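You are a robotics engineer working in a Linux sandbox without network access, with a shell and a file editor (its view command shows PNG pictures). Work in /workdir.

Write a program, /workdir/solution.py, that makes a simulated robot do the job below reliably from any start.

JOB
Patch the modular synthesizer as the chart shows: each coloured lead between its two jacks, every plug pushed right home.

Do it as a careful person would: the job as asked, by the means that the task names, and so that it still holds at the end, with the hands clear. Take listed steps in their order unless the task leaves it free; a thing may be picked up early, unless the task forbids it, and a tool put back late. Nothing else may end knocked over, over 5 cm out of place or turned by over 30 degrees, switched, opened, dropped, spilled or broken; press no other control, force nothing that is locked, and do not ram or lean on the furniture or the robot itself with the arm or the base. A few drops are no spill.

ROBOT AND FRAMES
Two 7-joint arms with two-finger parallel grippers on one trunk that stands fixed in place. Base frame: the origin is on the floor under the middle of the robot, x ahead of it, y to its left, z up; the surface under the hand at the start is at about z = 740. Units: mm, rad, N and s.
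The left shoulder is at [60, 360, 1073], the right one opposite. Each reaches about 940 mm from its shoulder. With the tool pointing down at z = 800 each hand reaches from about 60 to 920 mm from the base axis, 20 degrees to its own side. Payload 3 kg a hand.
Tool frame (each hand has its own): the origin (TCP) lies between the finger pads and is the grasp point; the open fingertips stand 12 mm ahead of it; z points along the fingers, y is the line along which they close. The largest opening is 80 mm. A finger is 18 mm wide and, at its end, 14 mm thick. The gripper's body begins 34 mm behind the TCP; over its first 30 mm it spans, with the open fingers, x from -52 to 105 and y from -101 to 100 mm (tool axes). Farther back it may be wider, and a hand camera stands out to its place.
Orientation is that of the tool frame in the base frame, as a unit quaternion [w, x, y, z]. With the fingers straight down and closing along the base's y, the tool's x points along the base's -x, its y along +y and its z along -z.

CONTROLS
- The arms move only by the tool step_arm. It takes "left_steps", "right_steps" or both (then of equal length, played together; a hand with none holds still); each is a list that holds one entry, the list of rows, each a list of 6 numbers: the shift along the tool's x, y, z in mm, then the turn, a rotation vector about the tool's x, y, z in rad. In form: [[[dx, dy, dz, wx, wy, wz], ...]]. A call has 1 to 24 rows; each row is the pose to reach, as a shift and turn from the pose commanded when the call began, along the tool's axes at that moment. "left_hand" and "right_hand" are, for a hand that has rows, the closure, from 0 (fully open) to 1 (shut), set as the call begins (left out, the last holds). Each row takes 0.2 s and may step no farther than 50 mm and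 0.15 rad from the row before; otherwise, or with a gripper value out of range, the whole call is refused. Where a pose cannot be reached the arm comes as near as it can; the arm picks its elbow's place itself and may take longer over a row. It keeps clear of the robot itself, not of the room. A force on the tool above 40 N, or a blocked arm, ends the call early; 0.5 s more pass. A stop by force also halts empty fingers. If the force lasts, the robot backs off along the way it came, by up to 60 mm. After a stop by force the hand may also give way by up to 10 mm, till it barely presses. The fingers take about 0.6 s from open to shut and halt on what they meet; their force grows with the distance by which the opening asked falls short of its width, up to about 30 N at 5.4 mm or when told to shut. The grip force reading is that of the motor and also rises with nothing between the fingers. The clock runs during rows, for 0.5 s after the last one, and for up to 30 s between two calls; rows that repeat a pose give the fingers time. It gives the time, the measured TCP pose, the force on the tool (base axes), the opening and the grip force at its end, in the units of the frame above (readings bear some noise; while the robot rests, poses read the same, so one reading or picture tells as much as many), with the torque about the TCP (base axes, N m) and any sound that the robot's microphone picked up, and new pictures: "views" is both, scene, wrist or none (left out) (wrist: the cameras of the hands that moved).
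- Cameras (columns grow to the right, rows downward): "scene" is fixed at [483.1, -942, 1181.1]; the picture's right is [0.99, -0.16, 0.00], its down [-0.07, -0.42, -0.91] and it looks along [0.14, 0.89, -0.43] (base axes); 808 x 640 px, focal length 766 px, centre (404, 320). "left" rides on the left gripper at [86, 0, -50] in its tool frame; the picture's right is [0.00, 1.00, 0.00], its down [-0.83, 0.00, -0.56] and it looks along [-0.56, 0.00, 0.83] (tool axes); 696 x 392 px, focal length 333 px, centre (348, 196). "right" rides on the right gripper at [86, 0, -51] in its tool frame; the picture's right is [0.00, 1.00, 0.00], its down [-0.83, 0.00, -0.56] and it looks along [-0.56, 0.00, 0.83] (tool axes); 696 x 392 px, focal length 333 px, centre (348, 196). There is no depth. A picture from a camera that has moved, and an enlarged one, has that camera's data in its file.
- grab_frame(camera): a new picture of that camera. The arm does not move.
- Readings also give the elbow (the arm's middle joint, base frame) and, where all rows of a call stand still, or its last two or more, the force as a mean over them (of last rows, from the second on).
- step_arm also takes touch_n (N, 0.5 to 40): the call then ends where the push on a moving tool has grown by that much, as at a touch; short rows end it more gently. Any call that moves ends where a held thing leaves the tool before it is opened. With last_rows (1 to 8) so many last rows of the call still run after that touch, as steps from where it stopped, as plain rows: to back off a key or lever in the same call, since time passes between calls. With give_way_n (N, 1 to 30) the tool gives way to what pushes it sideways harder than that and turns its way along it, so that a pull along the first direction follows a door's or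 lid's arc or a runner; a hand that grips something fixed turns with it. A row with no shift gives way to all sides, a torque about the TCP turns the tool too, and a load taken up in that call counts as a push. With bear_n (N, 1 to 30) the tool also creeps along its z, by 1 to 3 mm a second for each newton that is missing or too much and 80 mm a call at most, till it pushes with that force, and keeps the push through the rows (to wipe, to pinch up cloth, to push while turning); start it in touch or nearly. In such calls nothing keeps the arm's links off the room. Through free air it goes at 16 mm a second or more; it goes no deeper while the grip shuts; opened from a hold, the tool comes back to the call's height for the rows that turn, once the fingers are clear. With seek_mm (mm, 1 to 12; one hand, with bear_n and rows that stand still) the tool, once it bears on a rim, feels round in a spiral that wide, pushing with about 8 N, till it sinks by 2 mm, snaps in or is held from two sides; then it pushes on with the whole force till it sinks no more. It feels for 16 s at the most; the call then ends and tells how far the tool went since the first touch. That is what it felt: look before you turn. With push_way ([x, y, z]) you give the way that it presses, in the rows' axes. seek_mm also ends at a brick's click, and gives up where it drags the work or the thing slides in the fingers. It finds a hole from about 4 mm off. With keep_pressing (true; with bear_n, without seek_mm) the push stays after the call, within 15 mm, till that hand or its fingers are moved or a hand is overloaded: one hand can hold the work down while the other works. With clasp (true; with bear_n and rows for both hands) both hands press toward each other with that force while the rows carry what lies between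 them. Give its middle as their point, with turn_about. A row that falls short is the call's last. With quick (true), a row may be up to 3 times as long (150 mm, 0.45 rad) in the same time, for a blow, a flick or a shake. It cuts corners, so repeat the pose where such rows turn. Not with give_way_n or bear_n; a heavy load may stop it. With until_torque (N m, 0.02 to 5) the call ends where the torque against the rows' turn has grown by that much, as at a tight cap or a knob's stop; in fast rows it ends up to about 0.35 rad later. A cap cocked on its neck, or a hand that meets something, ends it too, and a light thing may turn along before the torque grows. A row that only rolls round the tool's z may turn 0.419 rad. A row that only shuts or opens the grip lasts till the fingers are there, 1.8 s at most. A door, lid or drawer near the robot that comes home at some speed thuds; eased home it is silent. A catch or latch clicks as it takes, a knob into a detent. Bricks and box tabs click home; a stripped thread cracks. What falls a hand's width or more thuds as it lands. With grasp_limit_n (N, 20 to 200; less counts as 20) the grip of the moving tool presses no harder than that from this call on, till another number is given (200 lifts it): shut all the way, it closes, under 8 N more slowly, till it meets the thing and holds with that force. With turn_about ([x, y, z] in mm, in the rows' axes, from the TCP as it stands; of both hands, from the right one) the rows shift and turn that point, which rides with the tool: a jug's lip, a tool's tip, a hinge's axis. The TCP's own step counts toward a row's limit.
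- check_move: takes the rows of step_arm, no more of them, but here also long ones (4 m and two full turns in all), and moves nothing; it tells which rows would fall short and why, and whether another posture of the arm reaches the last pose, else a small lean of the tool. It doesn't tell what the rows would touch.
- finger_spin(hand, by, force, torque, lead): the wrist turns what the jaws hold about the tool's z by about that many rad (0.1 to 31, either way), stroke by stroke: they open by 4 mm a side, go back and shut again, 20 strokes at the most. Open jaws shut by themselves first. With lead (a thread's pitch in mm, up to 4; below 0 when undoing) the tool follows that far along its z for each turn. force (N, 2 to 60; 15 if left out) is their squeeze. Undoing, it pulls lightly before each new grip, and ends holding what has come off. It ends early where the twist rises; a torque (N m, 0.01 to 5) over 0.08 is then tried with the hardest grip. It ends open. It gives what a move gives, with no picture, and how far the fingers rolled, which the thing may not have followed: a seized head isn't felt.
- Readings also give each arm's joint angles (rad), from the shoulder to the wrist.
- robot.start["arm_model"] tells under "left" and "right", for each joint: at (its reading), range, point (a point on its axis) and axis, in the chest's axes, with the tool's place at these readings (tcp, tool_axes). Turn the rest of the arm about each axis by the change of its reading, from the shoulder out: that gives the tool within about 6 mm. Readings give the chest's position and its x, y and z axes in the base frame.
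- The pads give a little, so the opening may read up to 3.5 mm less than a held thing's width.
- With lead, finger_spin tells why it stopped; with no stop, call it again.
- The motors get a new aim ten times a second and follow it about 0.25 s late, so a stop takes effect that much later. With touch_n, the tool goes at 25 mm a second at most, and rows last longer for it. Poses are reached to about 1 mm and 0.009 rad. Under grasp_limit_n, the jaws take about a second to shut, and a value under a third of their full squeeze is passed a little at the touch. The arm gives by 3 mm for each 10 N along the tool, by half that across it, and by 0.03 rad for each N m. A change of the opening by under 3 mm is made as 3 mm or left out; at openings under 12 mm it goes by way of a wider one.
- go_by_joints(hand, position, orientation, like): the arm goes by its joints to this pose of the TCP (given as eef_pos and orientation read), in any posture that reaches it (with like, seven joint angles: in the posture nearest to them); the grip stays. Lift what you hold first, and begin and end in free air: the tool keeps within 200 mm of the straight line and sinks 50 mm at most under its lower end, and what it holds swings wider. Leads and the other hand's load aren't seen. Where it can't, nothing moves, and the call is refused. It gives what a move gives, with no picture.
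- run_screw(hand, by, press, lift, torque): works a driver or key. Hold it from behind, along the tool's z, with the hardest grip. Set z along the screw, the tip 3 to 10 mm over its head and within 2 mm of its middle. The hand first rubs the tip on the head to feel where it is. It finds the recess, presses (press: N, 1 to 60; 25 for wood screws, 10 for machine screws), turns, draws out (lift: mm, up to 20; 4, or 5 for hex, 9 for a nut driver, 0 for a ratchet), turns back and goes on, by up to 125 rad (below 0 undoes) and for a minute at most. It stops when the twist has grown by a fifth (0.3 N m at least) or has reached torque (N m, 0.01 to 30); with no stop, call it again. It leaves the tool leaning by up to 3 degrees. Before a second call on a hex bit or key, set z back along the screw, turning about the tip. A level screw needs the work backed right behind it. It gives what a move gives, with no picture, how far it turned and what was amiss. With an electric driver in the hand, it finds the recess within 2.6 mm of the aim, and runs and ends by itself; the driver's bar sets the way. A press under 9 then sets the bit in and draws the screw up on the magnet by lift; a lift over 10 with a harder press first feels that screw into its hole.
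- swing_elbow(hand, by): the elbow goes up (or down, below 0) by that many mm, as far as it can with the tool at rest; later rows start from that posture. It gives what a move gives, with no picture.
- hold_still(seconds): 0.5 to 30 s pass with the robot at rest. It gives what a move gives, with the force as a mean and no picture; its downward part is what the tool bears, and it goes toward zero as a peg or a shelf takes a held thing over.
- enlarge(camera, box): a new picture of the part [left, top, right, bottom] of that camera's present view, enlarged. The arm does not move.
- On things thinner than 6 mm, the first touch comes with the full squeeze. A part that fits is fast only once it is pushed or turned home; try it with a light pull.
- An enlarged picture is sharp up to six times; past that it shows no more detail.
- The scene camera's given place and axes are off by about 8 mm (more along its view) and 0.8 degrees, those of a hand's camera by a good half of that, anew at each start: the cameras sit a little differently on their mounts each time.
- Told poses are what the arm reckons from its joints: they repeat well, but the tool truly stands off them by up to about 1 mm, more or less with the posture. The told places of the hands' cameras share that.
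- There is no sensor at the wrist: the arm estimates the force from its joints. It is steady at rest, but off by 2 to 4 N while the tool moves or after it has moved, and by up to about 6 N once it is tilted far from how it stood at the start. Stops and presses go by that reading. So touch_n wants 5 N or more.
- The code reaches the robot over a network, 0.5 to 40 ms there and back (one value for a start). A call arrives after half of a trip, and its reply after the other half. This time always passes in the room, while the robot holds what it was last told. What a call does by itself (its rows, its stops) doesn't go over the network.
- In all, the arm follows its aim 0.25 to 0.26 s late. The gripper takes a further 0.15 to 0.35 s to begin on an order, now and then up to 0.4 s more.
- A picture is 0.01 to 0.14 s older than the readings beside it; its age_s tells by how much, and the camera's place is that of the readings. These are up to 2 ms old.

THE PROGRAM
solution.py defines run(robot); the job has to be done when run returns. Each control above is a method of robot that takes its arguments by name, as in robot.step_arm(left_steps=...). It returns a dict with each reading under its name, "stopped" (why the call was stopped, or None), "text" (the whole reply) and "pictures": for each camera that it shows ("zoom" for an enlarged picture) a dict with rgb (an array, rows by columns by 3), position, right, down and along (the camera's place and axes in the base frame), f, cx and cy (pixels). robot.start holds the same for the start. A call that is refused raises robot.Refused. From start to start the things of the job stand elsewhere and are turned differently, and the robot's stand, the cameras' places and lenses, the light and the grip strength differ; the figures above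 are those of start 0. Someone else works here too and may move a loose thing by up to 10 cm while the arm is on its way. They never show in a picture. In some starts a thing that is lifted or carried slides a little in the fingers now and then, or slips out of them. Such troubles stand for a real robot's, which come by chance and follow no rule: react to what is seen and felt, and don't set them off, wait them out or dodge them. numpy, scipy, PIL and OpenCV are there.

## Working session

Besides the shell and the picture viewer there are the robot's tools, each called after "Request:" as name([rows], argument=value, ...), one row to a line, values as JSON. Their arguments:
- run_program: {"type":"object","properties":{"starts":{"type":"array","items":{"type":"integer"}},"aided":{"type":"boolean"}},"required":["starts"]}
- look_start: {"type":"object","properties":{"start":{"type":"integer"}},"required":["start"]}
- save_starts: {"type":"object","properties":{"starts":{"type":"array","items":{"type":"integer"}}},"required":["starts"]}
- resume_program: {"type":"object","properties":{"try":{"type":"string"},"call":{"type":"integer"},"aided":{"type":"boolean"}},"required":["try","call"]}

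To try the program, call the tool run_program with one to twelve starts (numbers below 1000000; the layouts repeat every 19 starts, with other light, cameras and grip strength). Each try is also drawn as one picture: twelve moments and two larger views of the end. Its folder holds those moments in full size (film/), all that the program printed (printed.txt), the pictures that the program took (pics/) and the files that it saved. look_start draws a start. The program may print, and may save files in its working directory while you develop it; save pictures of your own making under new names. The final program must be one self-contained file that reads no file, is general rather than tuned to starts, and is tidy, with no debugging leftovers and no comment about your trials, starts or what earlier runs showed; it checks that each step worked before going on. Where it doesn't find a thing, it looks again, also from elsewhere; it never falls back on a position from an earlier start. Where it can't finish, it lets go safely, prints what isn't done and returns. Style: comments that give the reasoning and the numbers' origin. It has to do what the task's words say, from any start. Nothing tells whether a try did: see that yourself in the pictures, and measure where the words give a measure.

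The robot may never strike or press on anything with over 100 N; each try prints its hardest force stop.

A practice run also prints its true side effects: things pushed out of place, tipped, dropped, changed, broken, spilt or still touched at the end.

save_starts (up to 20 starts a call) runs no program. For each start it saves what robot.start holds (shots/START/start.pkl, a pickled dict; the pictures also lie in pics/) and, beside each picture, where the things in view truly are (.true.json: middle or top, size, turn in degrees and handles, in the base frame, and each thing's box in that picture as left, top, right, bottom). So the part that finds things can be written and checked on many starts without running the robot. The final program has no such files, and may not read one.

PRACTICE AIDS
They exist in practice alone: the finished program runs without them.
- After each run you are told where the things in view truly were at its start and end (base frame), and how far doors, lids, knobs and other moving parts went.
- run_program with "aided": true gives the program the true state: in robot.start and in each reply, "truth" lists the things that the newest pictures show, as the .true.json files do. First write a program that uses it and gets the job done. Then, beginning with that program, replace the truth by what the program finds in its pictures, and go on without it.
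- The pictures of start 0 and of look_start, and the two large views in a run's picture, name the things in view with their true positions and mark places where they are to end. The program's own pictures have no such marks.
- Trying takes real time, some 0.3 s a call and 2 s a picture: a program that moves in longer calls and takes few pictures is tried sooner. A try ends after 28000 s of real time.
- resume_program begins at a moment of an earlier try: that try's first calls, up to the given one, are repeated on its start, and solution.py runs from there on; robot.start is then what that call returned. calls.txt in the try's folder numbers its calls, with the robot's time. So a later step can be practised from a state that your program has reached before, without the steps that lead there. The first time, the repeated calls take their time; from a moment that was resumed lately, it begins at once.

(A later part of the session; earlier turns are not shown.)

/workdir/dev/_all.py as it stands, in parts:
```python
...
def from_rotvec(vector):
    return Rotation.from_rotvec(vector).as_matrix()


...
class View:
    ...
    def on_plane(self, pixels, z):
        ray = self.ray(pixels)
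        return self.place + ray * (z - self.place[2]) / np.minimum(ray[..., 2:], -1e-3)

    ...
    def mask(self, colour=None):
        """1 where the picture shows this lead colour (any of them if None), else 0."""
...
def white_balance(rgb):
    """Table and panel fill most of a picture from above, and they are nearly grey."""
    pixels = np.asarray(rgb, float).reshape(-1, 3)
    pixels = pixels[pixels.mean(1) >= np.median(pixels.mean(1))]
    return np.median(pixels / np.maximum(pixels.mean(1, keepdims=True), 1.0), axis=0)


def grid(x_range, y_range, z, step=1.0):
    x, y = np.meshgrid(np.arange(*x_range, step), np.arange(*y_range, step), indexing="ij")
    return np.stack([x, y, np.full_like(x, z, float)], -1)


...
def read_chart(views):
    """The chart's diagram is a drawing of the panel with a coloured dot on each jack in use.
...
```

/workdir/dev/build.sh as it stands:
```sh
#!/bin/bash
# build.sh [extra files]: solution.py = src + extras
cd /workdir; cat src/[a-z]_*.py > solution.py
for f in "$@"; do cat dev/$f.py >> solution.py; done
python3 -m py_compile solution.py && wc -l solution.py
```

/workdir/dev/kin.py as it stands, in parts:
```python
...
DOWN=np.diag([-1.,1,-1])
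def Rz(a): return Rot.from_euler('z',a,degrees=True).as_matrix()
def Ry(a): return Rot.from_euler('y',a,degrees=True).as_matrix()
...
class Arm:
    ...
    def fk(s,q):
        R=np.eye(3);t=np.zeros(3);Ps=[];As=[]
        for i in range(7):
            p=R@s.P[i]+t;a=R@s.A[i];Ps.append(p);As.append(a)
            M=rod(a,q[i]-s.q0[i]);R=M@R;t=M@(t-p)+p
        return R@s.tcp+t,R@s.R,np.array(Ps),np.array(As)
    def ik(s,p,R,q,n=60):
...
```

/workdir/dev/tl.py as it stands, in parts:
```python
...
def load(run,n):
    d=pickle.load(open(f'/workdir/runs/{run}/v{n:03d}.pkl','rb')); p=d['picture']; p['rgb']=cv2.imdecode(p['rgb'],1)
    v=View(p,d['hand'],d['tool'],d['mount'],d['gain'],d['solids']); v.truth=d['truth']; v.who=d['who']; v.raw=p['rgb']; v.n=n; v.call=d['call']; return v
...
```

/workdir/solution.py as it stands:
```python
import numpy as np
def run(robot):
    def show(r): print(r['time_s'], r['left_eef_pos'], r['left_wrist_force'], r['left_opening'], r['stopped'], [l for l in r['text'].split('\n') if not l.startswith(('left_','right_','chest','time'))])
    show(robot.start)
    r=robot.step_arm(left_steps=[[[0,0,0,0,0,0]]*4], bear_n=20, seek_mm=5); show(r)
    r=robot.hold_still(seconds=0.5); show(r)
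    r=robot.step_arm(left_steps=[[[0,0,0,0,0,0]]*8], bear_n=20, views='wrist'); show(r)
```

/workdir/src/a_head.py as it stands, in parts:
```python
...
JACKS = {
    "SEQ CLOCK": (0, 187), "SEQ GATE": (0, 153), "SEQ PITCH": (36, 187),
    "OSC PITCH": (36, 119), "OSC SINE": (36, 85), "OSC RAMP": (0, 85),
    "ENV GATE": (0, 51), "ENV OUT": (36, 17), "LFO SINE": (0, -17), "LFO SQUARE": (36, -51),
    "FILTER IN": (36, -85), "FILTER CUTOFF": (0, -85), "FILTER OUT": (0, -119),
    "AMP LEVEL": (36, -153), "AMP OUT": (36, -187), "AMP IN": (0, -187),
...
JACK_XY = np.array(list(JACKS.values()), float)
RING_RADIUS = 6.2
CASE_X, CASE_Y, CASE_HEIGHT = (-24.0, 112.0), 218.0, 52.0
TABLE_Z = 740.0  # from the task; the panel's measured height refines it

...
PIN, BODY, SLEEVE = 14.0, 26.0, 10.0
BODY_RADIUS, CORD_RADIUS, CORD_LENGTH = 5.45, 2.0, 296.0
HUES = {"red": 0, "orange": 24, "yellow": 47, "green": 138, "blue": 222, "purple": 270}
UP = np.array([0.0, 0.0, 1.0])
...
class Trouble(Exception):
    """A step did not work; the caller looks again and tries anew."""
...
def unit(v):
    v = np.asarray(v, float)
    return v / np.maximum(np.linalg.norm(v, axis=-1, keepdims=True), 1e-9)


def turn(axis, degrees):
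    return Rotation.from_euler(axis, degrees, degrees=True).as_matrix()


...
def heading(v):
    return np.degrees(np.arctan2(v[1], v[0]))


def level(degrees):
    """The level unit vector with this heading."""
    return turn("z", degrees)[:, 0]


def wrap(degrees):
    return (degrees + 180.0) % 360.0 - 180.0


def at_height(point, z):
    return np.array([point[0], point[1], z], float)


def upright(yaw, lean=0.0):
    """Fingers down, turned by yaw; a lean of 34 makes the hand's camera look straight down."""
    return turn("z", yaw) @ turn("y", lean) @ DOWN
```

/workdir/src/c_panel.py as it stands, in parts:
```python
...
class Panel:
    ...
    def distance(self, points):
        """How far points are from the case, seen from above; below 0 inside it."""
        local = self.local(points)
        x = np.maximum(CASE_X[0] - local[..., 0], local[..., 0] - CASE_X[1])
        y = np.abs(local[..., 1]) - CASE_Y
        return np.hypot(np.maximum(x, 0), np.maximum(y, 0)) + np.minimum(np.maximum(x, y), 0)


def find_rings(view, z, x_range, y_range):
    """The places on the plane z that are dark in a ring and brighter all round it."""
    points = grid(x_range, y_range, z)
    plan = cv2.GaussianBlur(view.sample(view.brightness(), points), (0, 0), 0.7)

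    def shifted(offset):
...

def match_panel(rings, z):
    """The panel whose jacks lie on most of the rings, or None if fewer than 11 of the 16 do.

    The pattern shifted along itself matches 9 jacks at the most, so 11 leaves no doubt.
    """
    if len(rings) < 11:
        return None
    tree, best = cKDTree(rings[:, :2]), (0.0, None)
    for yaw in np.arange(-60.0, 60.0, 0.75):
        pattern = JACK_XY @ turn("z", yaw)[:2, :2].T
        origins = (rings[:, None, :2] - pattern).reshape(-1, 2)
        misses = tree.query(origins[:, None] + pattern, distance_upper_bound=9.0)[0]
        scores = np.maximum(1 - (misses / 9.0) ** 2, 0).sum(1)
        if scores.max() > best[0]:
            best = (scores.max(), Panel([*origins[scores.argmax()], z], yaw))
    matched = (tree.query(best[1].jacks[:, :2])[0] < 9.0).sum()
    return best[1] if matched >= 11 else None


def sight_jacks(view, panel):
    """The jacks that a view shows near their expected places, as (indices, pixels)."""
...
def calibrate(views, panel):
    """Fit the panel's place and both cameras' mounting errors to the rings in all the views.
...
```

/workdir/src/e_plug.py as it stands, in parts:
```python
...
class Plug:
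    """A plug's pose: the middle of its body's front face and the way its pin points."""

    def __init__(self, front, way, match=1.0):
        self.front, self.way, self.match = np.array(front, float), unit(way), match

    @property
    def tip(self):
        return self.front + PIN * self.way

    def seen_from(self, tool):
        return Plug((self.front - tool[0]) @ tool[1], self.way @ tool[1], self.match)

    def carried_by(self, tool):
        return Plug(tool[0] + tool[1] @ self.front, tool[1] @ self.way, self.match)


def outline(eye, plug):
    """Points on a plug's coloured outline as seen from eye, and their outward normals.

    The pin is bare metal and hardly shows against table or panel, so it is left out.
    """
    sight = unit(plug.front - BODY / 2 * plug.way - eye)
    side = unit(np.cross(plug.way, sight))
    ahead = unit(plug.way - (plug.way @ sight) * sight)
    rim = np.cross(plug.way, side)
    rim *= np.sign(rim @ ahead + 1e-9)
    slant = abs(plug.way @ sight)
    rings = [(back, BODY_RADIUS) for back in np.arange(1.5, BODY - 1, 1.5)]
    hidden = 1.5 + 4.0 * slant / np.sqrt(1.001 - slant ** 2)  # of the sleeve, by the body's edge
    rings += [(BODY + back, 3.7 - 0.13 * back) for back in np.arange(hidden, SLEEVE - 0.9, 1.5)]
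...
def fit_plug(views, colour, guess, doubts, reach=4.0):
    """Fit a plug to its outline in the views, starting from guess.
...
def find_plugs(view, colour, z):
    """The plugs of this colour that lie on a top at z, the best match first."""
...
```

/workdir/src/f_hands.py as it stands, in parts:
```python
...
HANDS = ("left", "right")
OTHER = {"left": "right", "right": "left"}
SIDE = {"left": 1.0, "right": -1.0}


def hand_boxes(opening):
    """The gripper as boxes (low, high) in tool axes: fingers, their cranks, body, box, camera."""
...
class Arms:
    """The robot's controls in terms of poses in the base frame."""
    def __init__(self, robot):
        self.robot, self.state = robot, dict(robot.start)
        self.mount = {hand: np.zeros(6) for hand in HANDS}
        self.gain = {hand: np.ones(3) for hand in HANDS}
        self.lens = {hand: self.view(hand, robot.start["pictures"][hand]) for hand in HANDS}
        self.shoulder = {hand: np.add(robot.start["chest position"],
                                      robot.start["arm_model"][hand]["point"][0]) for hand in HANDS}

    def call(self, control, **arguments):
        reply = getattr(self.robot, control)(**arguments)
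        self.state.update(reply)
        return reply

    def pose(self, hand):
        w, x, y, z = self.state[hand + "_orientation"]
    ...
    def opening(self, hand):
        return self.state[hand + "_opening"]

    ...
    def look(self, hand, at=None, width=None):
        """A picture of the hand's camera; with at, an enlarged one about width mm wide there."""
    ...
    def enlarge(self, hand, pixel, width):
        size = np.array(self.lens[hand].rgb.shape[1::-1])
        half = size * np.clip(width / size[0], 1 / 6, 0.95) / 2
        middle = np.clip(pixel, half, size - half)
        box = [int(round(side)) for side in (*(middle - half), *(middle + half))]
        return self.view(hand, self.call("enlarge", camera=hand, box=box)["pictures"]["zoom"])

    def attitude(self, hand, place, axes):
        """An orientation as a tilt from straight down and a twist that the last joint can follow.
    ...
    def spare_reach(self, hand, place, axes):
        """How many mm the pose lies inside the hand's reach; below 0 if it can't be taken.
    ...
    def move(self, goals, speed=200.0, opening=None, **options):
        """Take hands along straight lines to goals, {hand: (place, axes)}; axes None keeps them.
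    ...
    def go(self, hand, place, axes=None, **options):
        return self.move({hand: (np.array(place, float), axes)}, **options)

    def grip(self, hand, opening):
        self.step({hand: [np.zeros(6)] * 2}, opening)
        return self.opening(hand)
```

View /workdir/dev/m0.png

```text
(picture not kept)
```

```bash
cd /workdir/dev; cat > k4.py <<'E'
from kin import *
AR={h:Arm(h) for h in ('left','right')}
def split(R):
    z=R[:,2]; ax=np.cross([0,0,-1.],z); s=np.linalg.norm(ax); tilt=ax/s*np.arctan2(s,-z[2]) if s>1e-9 else np.zeros(3)
    M=Rot.from_rotvec(tilt).as_matrix().T@R@DOWN
    return tilt,np.degrees(np.arctan2(M[1,0],M[0,0]))
def follow(h,q,p1,R1,n=30):
    A=AR[h]; p0,R0,_,_=A.fk(q); sd=1 if h=='right' else -1
    t0,w0=split(R0);t1,w1=split(R1)
    c=80*sd
    w0=(w0-c+180)%360-180+c; w1=(w1-c+180)%360-180+c
    m6=9
    for s in np.linspace(0,1,n)[1:]:
        R=Rot.from_rotvec(t0+s*(t1-t0)).as_matrix()@Rz(w0+s*(w1-w0))@DOWN
        q,e,sv,el=A.ik(p0+s*(p1-p0),R,q,15); m6=min(m6,sv)
    return q,e,m6
t,lam=40,10
for a in (40,55,70,90):
    print('a',a)
    for H in ([480,0,1080],[480,-150,940],[480,150,940],[630,-150,940],[630,150,940],[620,0,940]):
        H=np.array(H,float);tt=np.radians(t);u=np.array([np.sin(np.radians(a)),-np.cos(np.radians(a)),0])
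        d=u*np.sin(tt)-np.array([0,0,np.cos(tt)]); n=u*np.cos(tt)+np.array([0,0,np.sin(tt)])
        Rg=np.stack([d,np.cross(-n,d),-n],1); Ri=np.stack([n,np.cross(d,n),d],1)@Ry(lam)
        q,_,_=follow('right',AR['right'].q0,np.array([480,-150,780.]),Rz(20)@DOWN)
        qg,eg,sg=follow('right',q,H,Rg)
        qi,ei,si=follow('left',AR['left'].q0,H-124*d,Ri); qi,ei,si2=follow('left',qi,H-24*d,Ri)
        qj,ej,sj=follow('left',qi,np.array([H[0]+130,H[1]+30,816]),Rz(180)@Ry(-10)@DOWN)
        print('  ',H,'G',qg,round(eg,3),round(sg,2),' I',qi,round(ei,3),round(min(si,si2),2),' J',qj[[0,2,6]],round(ej,3))
E
python3 k4.py; python3 - <<'E'
import pickle,numpy as np,cv2
for s in range(19):
    st=pickle.load(open(f'/workdir/shots/{s}/start.pkl','rb')); p=st['pictures']['scene']
    g=np.asarray(p['rgb']).astype(float).mean(2); A=np.array([p[k] for k in('right','down','along')]).T
    x=np.arange(150,480,2.);y=np.arange(-300,300,5.)
    P=np.stack(list(np.meshgrid(x,y))+[np.full((len(y),len(x)),740.)],-1); L=(P-p['position'])@A
    u=(np.array([p['cx'],p['cy']])+p['f']*L[...,:2]/L[...,2:]).astype(np.float32)
    I=cv2.remap(g.astype(np.float32),u,None,cv2.INTER_LINEAR); e=x[np.diff(I,axis=1).argmax(1)]
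    print(s,np.percentile(e,[10,50,90]),end='; ')
E
```

```text
a 40
   [ 480.    0. 1080.] G [-0.34  0.18  0.84  1.99  0.74  1.32 -2.07] 0.0 0.3  I [ 1.38 -0.3  -0.63  2.64  0.32 -0.13 -3.65] 0.001 0.13  J [ 1.17 -0.78 -3.07] 0.0
   [ 480. -150.  940.] G [-0.79  0.39  1.02  2.25  0.49  1.15 -2.31] 0.0 0.3  I [ 2.28  1.73 -1.63  2.25  2.42  1.23 -3.65] 0.489 0.02  J [ 1.36 -1.63 -2.9 ] 0.0
   [480. 150. 940.] G [-0.21  0.94  1.1   1.82  0.1   0.81 -1.67] 0.0 0.31  I [ 1.82 -0.47 -1.63  2.9  -0.33 -0.45 -3.65] 0.001 0.2  J [ 2.86 -2.53 -2.57] 0.001
   [ 630. -150.  940.] G [-0.57  0.83  0.9   1.65  0.16  1.33 -2.06] 0.0 0.31  I [ 0.38  0.63  0.42  1.92  0.18 -0.23 -3.59] 0.0 0.14  J [ 0.56  0.1  -2.57] 0.215
   [630. 150. 940.] G [ 0.05  1.2   0.95  1.05  0.01  1.24 -1.69] 0.0 0.21  I [ 1.45  1.73 -1.78  2.42  2.86  2.16 -3.65] 1.023 0.23  J [ 0.9  -1.7  -3.35] 0.002
   [620.   0. 940.] G [-0.34  0.96  0.97  1.54  0.11  1.19 -1.87] 0.0 0.31  I [ 1.76  1.73 -1.75  2.27  2.69  1.72 -3.65] 0.842 0.16  J [ 0.83 -1.79 -2.98] 0.001
a 55
   [ 480.    0. 1080.] G [-0.3   0.34  0.85  1.83  0.54  1.48 -2.12] 0.0 0.31  I [ 0.23 -0.26  0.4   2.64 -0.37 -0.14 -2.69] 0.001 0.1  J [ 0.6  -0.09 -2.74] 0.0
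   [ 480. -150.  940.] G [-0.63  0.46  0.91  2.11  0.32  1.32 -2.37] 0.0 0.31  I [ 0.22  0.38  0.64  2.08 -2.03  0.35 -1.13] 0.0 0.08  J [ 0.23  0.75 -2.19] 0.0
   [480. 150. 940.] G [-0.1   0.98  1.03  1.61  0.06  1.12 -1.81] 0.0 0.31  I [ 1.09  0.04 -0.81  2.92 -0.43 -0.58 -3.  ] 0.161 0.14  J [ 0.39 -0.23  0.19] 0.945
   [ 630. -150.  940.] G [-0.43  0.91  0.83  1.43  0.06  1.58 -2.19] 0.0 0.31  I [ 0.79  0.62 -0.22  1.65 -1.69 -0.08 -1.35] 0.0 0.06  J [ 0.55  0.1  -2.57] 0.211
   [630. 150. 940.] G [ 0.39  1.44  0.85  0.3  -0.01  1.77 -1.85] 0.04 0.0  I [ 2.47 -0.46 -2.15  2.5   0.   -0.43 -3.65] 0.001 0.09  J [ 2.86 -2.3  -2.59] 0.047
   [620.   0. 940.] G [-0.19  1.04  0.9   1.28  0.04  1.49 -2.  ] 0.0 0.27  I [ 1.94  1.73 -1.65  2.24  2.46  1.29 -3.65] 0.547 0.04  J [ 0.83 -1.73 -2.99] 0.001
a 70
   [ 480.    0. 1080.] G [-0.22  0.49  0.85  1.65  0.35  1.67 -2.19] 0.0 0.31  I [ 0.01 -0.31  0.6   2.52 -1.06  0.08 -1.8 ] 0.001 0.13  J [ 0.16  0.41 -2.48] 0.0
   [ 480. -150.  940.] G [-0.51  0.52  0.85  1.98  0.17  1.48 -2.46] 0.0 0.31  I [ 0.42  0.34  0.52  2.1  -1.76  0.55 -1.11] 0.0 0.19  J [ 0.25  0.71 -2.21] 0.0
   [480. 150. 940.] G [ 0.04  1.04  0.97  1.36 -0.    1.42 -1.94] 0.0 0.3  I [-1.12 -0.21  1.63  2.94 -0.02 -0.58 -2.86] 0.118 0.09  J [-2.51  2.8  -3.06] 0.001
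   [ 630. -150.  940.] G [-0.28  0.99  0.78  1.21 -0.05  1.82 -2.34] 0.0 0.26  I [ 0.54  0.57  0.19  1.73 -1.61  0.34 -1.38] 0.0 0.2  J [ 0.56  0.1  -2.56] 0.216
   [630. 150. 940.] G [ 0.37  1.37  0.75  0.42  0.    1.88 -2.02] 0.173 0.02  I [ 0.27  0.28  0.1   2.51  0.06 -0.52 -3.21] 0.0 0.06  J [ 0.24  0.01 -2.92] 0.0
   [620.   0. 940.] G [-0.01  1.16  0.84  0.93 -0.05  1.81 -2.14] 0.0 0.17  I [ 0.22  0.35  0.3   2.03 -2.09  0.21 -1.02] 0.0 0.1  J [ 0.19  0.56 -2.58] 0.001
a 90
   [ 480.    0. 1080.] G [-0.07  0.65  0.83  1.4   0.14  1.93 -2.32] 0.0 0.31  I [ 0.35 -0.24  0.44  2.42 -1.1   0.55 -1.47] 0.0 0.31  J [ 0.15  0.42 -2.48] 0.0
   [ 480. -150.  940.] G [-0.35  0.59  0.79  1.84 -0.01  1.67 -2.62] 0.0 0.31  I [ 0.57  0.39  0.49  2.02 -1.47  0.87 -1.06] 0.0 0.32  J [ 0.25  0.7  -2.21] 0.0
   [480. 150. 940.] G [ 0.29  1.18  0.9   0.92 -0.12  1.84 -2.15] 0.0 0.17  I [-0.24 -0.22  0.72  2.65 -2.04  0.28 -0.67] 0.0 0.09  J [-0.44  0.79 -2.46] 0.0
   [ 630. -150.  940.] G [-0.08  1.09  0.71  0.91 -0.22  2.09 -2.6 ] 0.0 0.17  I [ 0.58  0.6   0.28  1.67 -1.44  0.72 -1.28] 0.0 0.34  J [ 0.56  0.09 -2.56] 0.215
   [630. 150. 940.] G [ 0.45  1.34  0.57  0.39 -0.01  2.07 -2.26] 0.33 0.03  I [ 0.05  0.19  0.28  2.24 -2.03  0.31 -0.92] 0.0 0.15  J [-0.12  0.56 -2.69] 0.0
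   [620.   0. 940.] G [ 0.24  1.23  0.61  0.58 -0.07  2.13 -2.45] 0.072 0.03  I [ 0.33  0.33  0.29  2.08 -1.68  0.52 -1.1 ] 0.0 0.25  J [ 0.19  0.58 -2.57] 0.001
0 [267.8 268.  270. ]; 1 [200. 202. 204.]; 2 [264. 266. 268.]; 3 [214. 214. 214.]; 4 [266. 266. 268.]; 5 [262.  322.  426.2]; 6 [187.8 262.  280.2]; 7 [214.  249.  330.2]; 8 [164.  264.  292.2]; 9 [233.8 278.  429.8]; 10 [334. 337. 340.]; 11 [272. 274. 274.]; 12 [320.  324.  398.2]; 13 [283.8 286.  288. ]; 14 [253.8 256.  258. ]; 15 [272. 274. 276.]; 16 [208. 210. 212.]; 17 [284. 307. 322.]; 18 [177.8 222.  224. ]; 
```

```bash
cd /workdir; cat > src/g_scene.py <<'E'


# ---------------------------------------------------------------------------- the loose leads

class Scene:
    """What views from above show of the leads: the places each covers, and its lying plugs."""

    def __init__(self, views, panel):
        self.views, self.panel = views, panel
        self.on_table, self.on_panel, self._plugs = {}, {}, {}
        for colour in HUES:
            low, high = [], []
            for view in views:
                pixels = np.argwhere(view.mask(colour))[:, ::-1]
                rays = np.array([view.on_plane(pixels, z) for z in
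                                 np.linspace(panel.table + CORD_RADIUS, panel.z + CORD_RADIUS, 6)])
                gaps = panel.distance(rays)
                low.append(rays[0][(gaps.min(0) > 3) & panel.in_work_area(rays[0])])
                high.append(rays[-1][gaps[-1] < -16])  # inside the cheeks, which are brown
            self.on_table[colour], self.on_panel[colour] = np.vstack(low), np.vstack(high)

    def plugs(self, colour):
        """The lead's plugs that lie on the table or the panel, each from the view that fits best."""
        if colour not in self._plugs:
            found = [plug for view in self.views for plug in find_plugs(view, colour, self.panel.table)
                     if self.panel.distance(plug.front) > 0 and self.panel.in_work_area(plug.front)]
            if len(self.on_panel[colour]) > 100:
                found += [plug for view in self.views for plug in find_plugs(view, colour, self.panel.z)
                          if self.panel.distance(plug.front) < -16 and plug.match > 0.75]
            self._plugs[colour] = []
            for plug in sorted(found, key=lambda plug: -plug.match):
                if all(np.linalg.norm(plug.middle - known.middle) > 18 for known in self._plugs[colour]):
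                    self._plugs[colour].append(plug)
        return self._plugs[colour][:2]

    def room(self, colour, points):
        """How near the other leads come to the points; more than 40 mm counts as 40."""
        others = np.vstack([self.on_table[other] for other in HUES if other != colour])
        if len(others) < 5:
            return 40.0
        # The fifth nearest, since single pixels may be grain.
        return min(cKDTree(others[:, :2]).query(np.atleast_2d(points)[:, :2], 5)[0][:, -1].min(), 40.0)

    def pinned(self, colour):
        """Whether the lead comes so close to the case that it may run on underneath."""
        return (self.panel.distance(self.on_table[colour]) < 12).sum() > 3


class Grasp:
    """Fingers straight down round a point of a lead; way is where the camera's side then points.

    A skew turns the hand away from that. It needs a wider opening, and the closing jaws then turn
    the lead into line.
    """

    def __init__(self, hand, point, way, skew, on_plug):
        self.hand, self.skew, self.on_plug = hand, skew, on_plug
        self.point, self.way = np.array(point, float), unit(at_height(way, 0))
        self.axes = upright(heading(-self.way) + skew)
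        self.opening = 20 + 22 * np.tan(np.radians(abs(skew)))
        self.top = point[2] - (BODY_RADIUS if on_plug else CORD_RADIUS)
        self.place = at_height(point, self.top + FINGERTIP)

    def footprint(self):
        half = self.opening / 2 + 14
        return self.place + grid((-9, 10), (-half, half + 1), 0, 3).reshape(-1, 3) @ self.axes.T
E
python3 - <<'E'
import re
def sub(f,a,b):
    s=open(f).read(); assert s.count(a)==1,(f,a,s.count(a)); open(f,'w').write(s.replace(a,b))
sub('/workdir/src/e_plug.py','''    def seen_from(self, tool):''','''    @property
    def middle(self):
        return self.front - BODY / 2 * self.way

    def seen_from(self, tool):''')
sub('/workdir/src/e_plug.py','sight = unit(plug.front - BODY / 2 * plug.way - eye)','sight = unit(plug.middle - eye)')
sub('/workdir/src/c_panel.py','''        return np.hypot(np.maximum(x, 0), np.maximum(y, 0)) + np.minimum(np.maximum(x, y), 0)
''','''        return np.hypot(np.maximum(x, 0), np.maximum(y, 0)) + np.minimum(np.maximum(x, y), 0)

    def in_work_area(self, points):
        """Which points are over the table, but not behind the case, where the chart stands."""
        local = self.local(points)
        behind = (local[..., 0] > CASE_X[1] + 20) & (np.abs(local[..., 1]) < CASE_Y + 20)
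        return ~behind & (np.abs(points[..., 0] - 600) < 400) & (np.abs(points[..., 1]) < 570)
''')
sub('/workdir/src/c_panel.py','''def match_panel(rings, z):
    """The panel whose jacks lie on most of the rings, or None if fewer than 11 of the 16 do.

    The pattern shifted along itself matches 9 jacks at the most, so 11 leaves no doubt.
    """
    if len(rings) < 11:
        return None
    tree, best = cKDTree(rings[:, :2]), (0.0, None)
    for yaw in np.arange(-60.0, 60.0, 0.75):
        pattern = JACK_XY @ turn("z", yaw)[:2, :2].T
''','''def match_panel(rings, z, empty, needed):
    """The panel whose empty jacks lie on most of the rings, or None if fewer than needed do."""
    if len(rings) < needed:
        return None
    tree, best = cKDTree(rings[:, :2]), (0.0, None)
    for yaw in np.arange(-60.0, 60.0, 0.75):
        pattern = JACK_XY[empty] @ turn("z", yaw)[:2, :2].T
''')
sub('/workdir/src/c_panel.py','''    matched = (tree.query(best[1].jacks[:, :2])[0] < 9.0).sum()
    return best[1] if matched >= 11 else None
''','''    matched = (tree.query(best[1].jacks[empty, :2])[0] < 9.0).sum()
    return best[1] if matched >= needed else None
''')
sub('/workdir/src/f_hands.py','''SIDE = {"left": 1.0, "right": -1.0}
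''','''SIDE = {"left": 1.0, "right": -1.0}
FINGERTIP = 12.0  # ahead of the TCP
''')
sub('/workdir/src/f_hands.py','''        self.state.update(reply)
        return reply
''','''        self.state.update(reply)
        self.heard += [line for line in reply["text"].splitlines() if line.startswith("heard")]
        return reply
''')
sub('/workdir/src/f_hands.py','''        self.robot, self.state = robot, dict(robot.start)
''','''        self.robot, self.state, self.heard = robot, dict(robot.start), []
''')
sub('/workdir/src/f_hands.py','''    def grip(self, hand, opening):''','''    def unwind(self, hand, place, axes):
        """Go to a pose in the start's posture; straight moves can leave a shoulder turned over."""
        x, y, z, w = Rotation.from_matrix(axes).as_quat()
        self.call("go_by_joints", hand=hand, position=list(place), orientation=[w, x, y, z],
                  like=self.robot.start[hand + "_joint angles"])

    def grip(self, hand, opening):''')
E
cat > src/h_job.py <<'E'


# ---------------------------------------------------------------------------- the job

# The giver's fingers, 18 mm wide, cover this much of a plug's body; the inserter's tips stop
# 4.5 mm short of them, which is more than the two arms' errors together.
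GIVER_COVER, FINGER_GAP = 8.5, 4.5
OFFER_TILT = 40.0  # of the offered plug from the vertical: both wrists stay well inside their range
TAKE_LEAN = 10.0  # of the inserter from the plug's axis: keeps its camera off the giver's body
HANG = 345.0  # over the table, a lead held by one plug hangs free
SEAT_FORCE = 20.0  # seats a plug, and is just under what the pads hold along it
ROUNDS, TRIES_PER_LEAD = 60, 12


class Job:
    def __init__(self, robot):
        self.arms = Arms(robot)
        self.panel = self.chart = self.scene = None
        self.seated = set()  # the jacks that have their plug
        self.colour = self.holder = None  # the lead in work and the hand that has it
        self.tries = dict.fromkeys(HUES, 0)
        self.missed = []  # places where a grasp came up empty

    # ------------------------------------------------------------------------ looking

    def look_from(self, place, yaw, lean, panel=None):
        """Both hands look from one pose, mirrored, if they reach it; yaw turns the camera outward."""
        origin, axes = (panel.origin, panel.axes) if panel else (np.zeros(3), np.eye(3))
        goals = {hand: (origin + axes @ np.multiply(place, [1, SIDE[hand], 1]),
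                        axes @ upright(-SIDE[hand] * yaw, lean)) for hand in HANDS}
        goals = {hand: goal for hand, goal in goals.items() if self.arms.spare_reach(hand, *goal) > 0}
        if goals:
            self.arms.move(goals, 230, opening=0)  # shut fingers hide least
        return [self.arms.look(hand) for hand in goals]

    def find_panel(self):
        """Find the jacks' pattern, then fit it and the cameras' mounts from nearer by."""
        arms, z = self.arms, TABLE_Z + CASE_HEIGHT
        rings = np.empty((0, 3))
        for place, lean in (((680, 200, 1030), 34), ((660, 150, 980), 10), ((540, 150, 980), 25),
                            ((720, 250, 980), 10)):
            for view in self.look_from(place, 0, lean):
                arms.gain[view.hand] = arms.gain[view.hand] * white_balance(view.rgb)
                rings = np.vstack([rings, find_rings(view, z, (400, 950), (-450, 450))])
            # Shifted along itself the pattern matches 9 jacks at the most, so 11 leave no doubt.
            panel = match_panel(rings, z, list(range(len(JACKS))), 11)
            if panel:
                break
        else:
            raise Trouble("the synthesizer was not found")
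        # Different turns and leans are what tell a camera's mounting error from the panel's place.
        views = [view for pose in (((-40, 160, 110), 0, -10), ((10, 160, 130), 0, 30),
                                   ((10, 160, 120), 85, 10), ((10, 160, 140), 170, 30),
                                   ((30, 170, 110), 170, -5))
                 for view in self.look_from(*pose, panel)]
        panel, mounts, misfit = calibrate(views, panel)
        if misfit > 0.5:  # pixels
            raise Trouble("the pictures of the panel do not agree")
        self.panel, arms.mount = panel, mounts

    def find_chart(self):
        """Read the chart: a reading with every colour stands, any other must come out twice."""
        readings = []
        for place, lean in (((-130, 160, 390), -22), ((-130, 200, 330), -30), ((-60, 150, 350), -15)):
            for view in self.look_from(place, 5, lean, self.panel):
                tiles = [self.arms.enlarge(view.hand, (column, 225), 278) for column in (170, 348, 526)]
                chart = read_chart(tiles)
                if chart and (len(chart) == len(HUES) or chart in readings):
                    self.chart = chart
                    return
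                readings.append(chart)
        raise Trouble("the chart could not be read")

    def follow_panel(self, views):
        """Notice if the synthesizer has been moved: its empty jacks are then elsewhere."""
        panel = self.panel
        empty = [jack for jack in range(len(JACKS)) if jack not in self.seated]
        low, high = panel.jacks.min(0) - 120, panel.jacks.max(0) + 120
        rings = np.vstack([find_rings(view, panel.z, (low[0], high[0]), (low[1], high[1]))
                           for view in views])
        if len(rings) == 0:
            return
        in_place = (cKDTree(rings).query(panel.jacks[empty])[0] < 4).sum()
        if in_place < len(empty) / 3:
            moved = match_panel(rings, panel.z, empty, max(4, int(0.7 * len(empty))))
            if moved and np.linalg.norm(moved.origin - panel.origin) < 130:
                self.panel = moved

    def survey(self, colours):
        """Look over the table, from more and more places until each lead has shown a plug."""
        views = []
        for number, pose in enumerate((((600, 260, 1050), 0, 34), ((620, 260, 1050), 0, 0),
                                       ((440, 150, 1050), 0, 34), ((640, 400, 1000), 80, 25))):
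            views += self.look_from(*pose)
            if number == 0:
                self.follow_panel(views)
            self.scene = Scene(views, self.panel)
            shown = [len(self.scene.plugs(colour)) for colour in colours]
            wanted = [len(self.open_jacks(colour)) if number == 0 else 1 for colour in colours]
            if np.all(np.array(shown) >= wanted):
                break

    # ------------------------------------------------------------------------ planning

    def open_jacks(self, colour):
        return [jack for jack in self.chart[colour] if jack not in self.seated]

    def anchor(self, colour):
        """The jack that holds one plug of this lead, or None."""
        return next((jack for jack in self.chart[colour] if jack in self.seated), None)

    def clear(self, place, axes):
        """Whether an upright hand keeps off the case: on the table, its body is lower than that."""
        if place[2] > self.panel.z:
            return self.panel.local(place)[0] < KNOBS_X - 30
        points = np.vstack([grid((low[0], high[0] + 1), (low[1], high[1] + 1), 0, 2).reshape(-1, 3)[::7]
                            for low, high in hand_boxes(40)[4:]])
        return self.panel.distance(place + points @ axes.T).min() > 7

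    def grasp_cost(self, colour, grasp):
        """The lower the better; infinite if the hand can't get there."""
        above = grasp.place + 80 * UP
        if (min(self.arms.spare_reach(grasp.hand, place, grasp.axes) for place in (grasp.place, above)) < 5
                or not self.clear(grasp.place, grasp.axes)):
            return np.inf
        crowded = np.clip(6 - self.scene.room(colour, grasp.footprint()), 0, 4)
        missed = sum(np.linalg.norm(grasp.point - point) < 12 for point in self.missed)
        return abs(grasp.skew) / 20 + crowded + 3 * missed

    def insertion_axes(self, hand, jack, cord_heading, way=None):
        """How the hand best stands over a jack with the plug upright, or None if it can't.

        The cord leaves the fingers on the side away from the camera and should point to where the
        rest of the lead is. way is the plug's axis in the tool.
        """
        way = turn("y", -TAKE_LEAN)[:, 2] if way is None else way
        sine = np.cross(way, UP)
        lean = from_rotvec(unit(sine) * np.arcsin(np.linalg.norm(sine)))
        place = self.panel.jacks[jack] + 25 * UP
        best = (np.inf, None)
        for yaw in range(-180, 180, 10):
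            axes = upright(yaw) @ lean
            _, twist, strain = self.arms.attitude(hand, place, axes)
            if self.arms.spare_reach(hand, place, axes) > 10 and abs(twist - cord_heading) < best[0]:
                best = (abs(twist - cord_heading), axes)
        return best[1]

    def cord_heading(self, hand, jack, anchor):
        """Where a plug's cord should point: to the robot, or a little in front of the other plug."""
        if anchor is None:
            return -SIDE[hand] * 180
        toward = heading(self.panel.jacks[anchor] - self.panel.jacks[jack])
        return toward + 30 * np.sign(toward)

    def best_way(self, colour, plugs, jacks, anchor):
        """The cheapest (cost, grasp, jack) that brings one of the plugs into one of the jacks."""
        best = (np.inf, None, None)
        for inserter, jack in itertools.product(HANDS, jacks):
            wanted = self.cord_heading(inserter, jack, anchor)
            if self.insertion_axes(inserter, jack, wanted) is None:
                continue
            # Working from the inserter's own side across, the cord trails behind its hand.
            other, = set(self.chart[colour]) - {jack}
            outward = SIDE[inserter] * (JACK_XY[jack, 1] - JACK_XY[other, 1]) > 0
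            awkward = outward != (anchor is None)
            for plug, skew in itertools.product(plugs, (0, 15, -15, 30, -30)):
                grasp = self.front_grasp(OTHER[inserter], plug, skew)
                cost = self.grasp_cost(colour, grasp) + 0.5 * awkward + 1 - plug.match
                best = min(best, (cost, grasp, jack), key=lambda way: way[0])
        return best

    @staticmethod
    def front_grasp(hand, plug, skew):
        return Grasp(hand, plug.front + (9 - GIVER_COVER) * plug.way, plug.way, skew, True)

    def best_hold(self, colour):
        """The cheapest (cost, grasp) that gets hold of the lead at all, by a plug or by its cord."""
        grasps = [Grasp(hand, plug.middle, sign * plug.way, skew, True)
                  for plug in self.scene.plugs(colour) for hand in HANDS for sign in (1, -1)
                  for skew in (0, 20, -20, 40, -40)]
        best = min(((self.grasp_cost(colour, grasp), grasp) for grasp in grasps),
                   key=lambda hold: hold[0], default=(np.inf, None))
        if best[0] < 2:
            return best
        for points in (self.scene.on_table[colour], self.scene.on_panel[colour]):
            for point in points[::len(points) // 30 + 1]:
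                stretch = cord_near(points, point)
                for hand, sign, skew in itertools.product(HANDS, (1, -1), (0, 30, -30, 55, -55)):
                    if stretch:
                        grasp = Grasp(hand, stretch[0], sign * stretch[1], skew, False)
                        cost = self.grasp_cost(colour, grasp) + 2 + 2 * (point[2] > self.panel.z)
                        best = min(best, (cost, grasp), key=lambda hold: hold[0])
        return best

    def choose(self, colours):
        """The lead to do next, with (grasp, jack); jack is None if it must be laid anew first.

        Loops hang forward over the front row, so that row is filled first. A lead that lies on the
        panel goes before all, and one with another lead across its plugs waits.
        """
        plans = []
        for colour in colours:
            anchor = self.anchor(colour)
            cost, grasp, jack = self.best_way(colour, self.scene.plugs(colour),
                                              self.open_jacks(colour), anchor)
            if cost > 2.5 and anchor is None:
                hold_cost, hold = self.best_hold(colour)
                if hold_cost + 2.5 < cost:
                    cost, grasp, jack = hold_cost + 0.5, hold, None
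            cost += 1.5 * sum(JACK_XY[jack, 0] > 0 for jack in self.chart[colour])
            cost += 0.7 * max(self.tries[colour] - 2, 0) - 6 * (len(self.scene.on_panel[colour]) > 100)
            plans.append((cost, colour, grasp, jack))
        return min(plans, key=lambda plan: plan[0])[1:]

    # ------------------------------------------------------------------------ picking up

    def park(self, *hands):
        self.arms.move({hand: (np.array([520, 420 * SIDE[hand], 1080]), upright(0, 10))
                        for hand in hands}, 230)

    def aim(self, colour, grasp):
        """Look from over the grasp and correct it, since the lead may have been moved meanwhile."""
        arms, hand = self.arms, grasp.hand
        for height in (80, 35, 35, 35):
            arms.go(hand, grasp.place + height * UP, grasp.axes, opening=grasp.opening)
            view = arms.look(hand)
            if grasp.on_plug:
                plugs = find_plugs(view, colour, grasp.top)
                seen = [grasp.moved_to(plug) for plug in plugs if plug.match > 0.65]
            else:
                points = view.on_plane(np.argwhere(view.mask(colour))[:, ::-1], grasp.point[2])
                stretch = cord_near(points, grasp.point)
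                seen = [Grasp(hand, stretch[0], grasp.way, grasp.skew, False)] if stretch else []
            new = min(seen, key=lambda new: np.linalg.norm(new.point - grasp.point), default=None)
            if new is None or np.linalg.norm(new.point - grasp.point) > 20:
                raise Trouble(f"the {colour} lead is not where it was")
            settled = np.linalg.norm(new.point - grasp.point) < 5 and new.way @ grasp.way > 0.98
            grasp = new
            if not self.clear(grasp.place, grasp.axes):
                raise Trouble(f"the {colour} lead is too close to the case")
            if settled and height < 80:
                return grasp
        raise Trouble(f"the {colour} lead does not lie still")

    def pick(self, colour, grasp):
        arms, hand = self.arms, grasp.hand
        self.park(OTHER[hand])
        arms.go(hand, grasp.place + 190 * UP, grasp.axes)  # over the loops that stand on the panel
        self.missed.append(grasp.point)
        grasp = self.aim(colour, grasp)
        arms.go(hand, grasp.place + 7 * UP, grasp.axes, speed=80)
        arms.go(hand, grasp.place - 4 * UP, speed=10, touch_n=6)
        width = arms.grip(hand, 0)
        if not (8.5 < width < 12.5 if grasp.on_plug else 0.7 < width < 12.5):
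            arms.grip(hand, grasp.opening)
            raise Trouble(f"the fingers closed to {width:.1f} mm, which is not the {colour} lead")
        self.missed.pop()
        self.holder = hand
        if self.anchor(colour) is None:
            if self.scene.pinned(colour) and grasp.top < self.panel.z - 10:
                self.draw_out(grasp)
            self.lift(hand)

    def draw_out(self, grasp):
        """Draw a lead out from under the case, low and along its plug: across, the grip is weak."""
        arms, hand = self.arms, grasp.hand
        start = arms.pose(hand)[0] + 14 * UP  # over the other leads' plugs
        away = heading(grasp.way) if grasp.on_plug and grasp.way[0] < 0 else 180
        best = (-np.inf, start)
        for swerve in (0, 15, -15, 30, -30, 50, -50):
            # Pulled by one end, a loop 130 mm deep needs twice that.
            for length in range(20, 261, 20):
                place = start + length * level(away + swerve)
                if not (self.clear(place, grasp.axes) and place[0] > 260 and abs(place[1]) < 520
                        and arms.spare_reach(hand, place, grasp.axes) > -30):
                    break
                best = max(best, (length - abs(swerve), place), key=lambda pull: pull[0])
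        arms.go(hand, start, speed=60)
        arms.go(hand, best[1], speed=90)

    def lift(self, hand):
        """Lift a lead till it hangs free, and bring it in front of the case."""
        arms, z = self.arms, self.panel.table + HANG
        x, y, _ = arms.pose(hand)[0]
        x, y = np.clip(x, 420, 760), np.clip(y, -450, 450)
        arms.go(hand, (x, y, z), speed=150)
        front = self.panel.jacks[:, 0].min() - 100
        if x > front:
            arms.go(hand, (front, y, z), speed=150)

    def put_down(self, hand, start, end):
        """Lay a hanging lead out along the table toward end, and let go of it there."""
        arms, table = self.arms, self.panel.table
        if start is not None:
            arms.go(hand, at_height(start, table + HANG), upright(0), speed=150)
        arms.go(hand, at_height(end, table + 55), upright(0), speed=130)
        arms.go(hand, at_height(end, table + 16), speed=25, touch_n=6)
        arms.grip(hand, 30)
        self.holder = None
        arms.go(hand, at_height(end, table + 220))

    def lay_out(self, hand, colour):
        """Lay the lead across the free table in front of the case, its far plug toward a giver."""
        jacks = self.panel.jacks[list(self.chart[colour])]
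        side = -np.sign(jacks[:, 1].sum() + 1e-6)
        front = self.panel.jacks[:, 0].min()
        lines = [np.linspace([front - ahead, 170 * side, 0], [front - ahead, -130 * side, 0], 16)
                 for ahead in (160, 130, 190, 220)]
        line = max(lines, key=lambda line: self.scene.room(colour, line))
        self.put_down(hand, line[0], line[-1])

    # ------------------------------------------------------------------------ handing over

    def hand_over(self, giver, colour):
        """The other hand takes the plug from behind. Returns its pose in that hand."""
        arms, inserter, anchor = self.arms, OTHER[giver], self.anchor(colour)
        outward = np.array([0.0, SIDE[giver], 0.0])
        if anchor is None:
            point = np.array([min(self.panel.origin[0] - 130, 540), 0.0, self.panel.table + HANG])
        else:
            # In front of the plug that is in, and near enough for the cord to stay slack.
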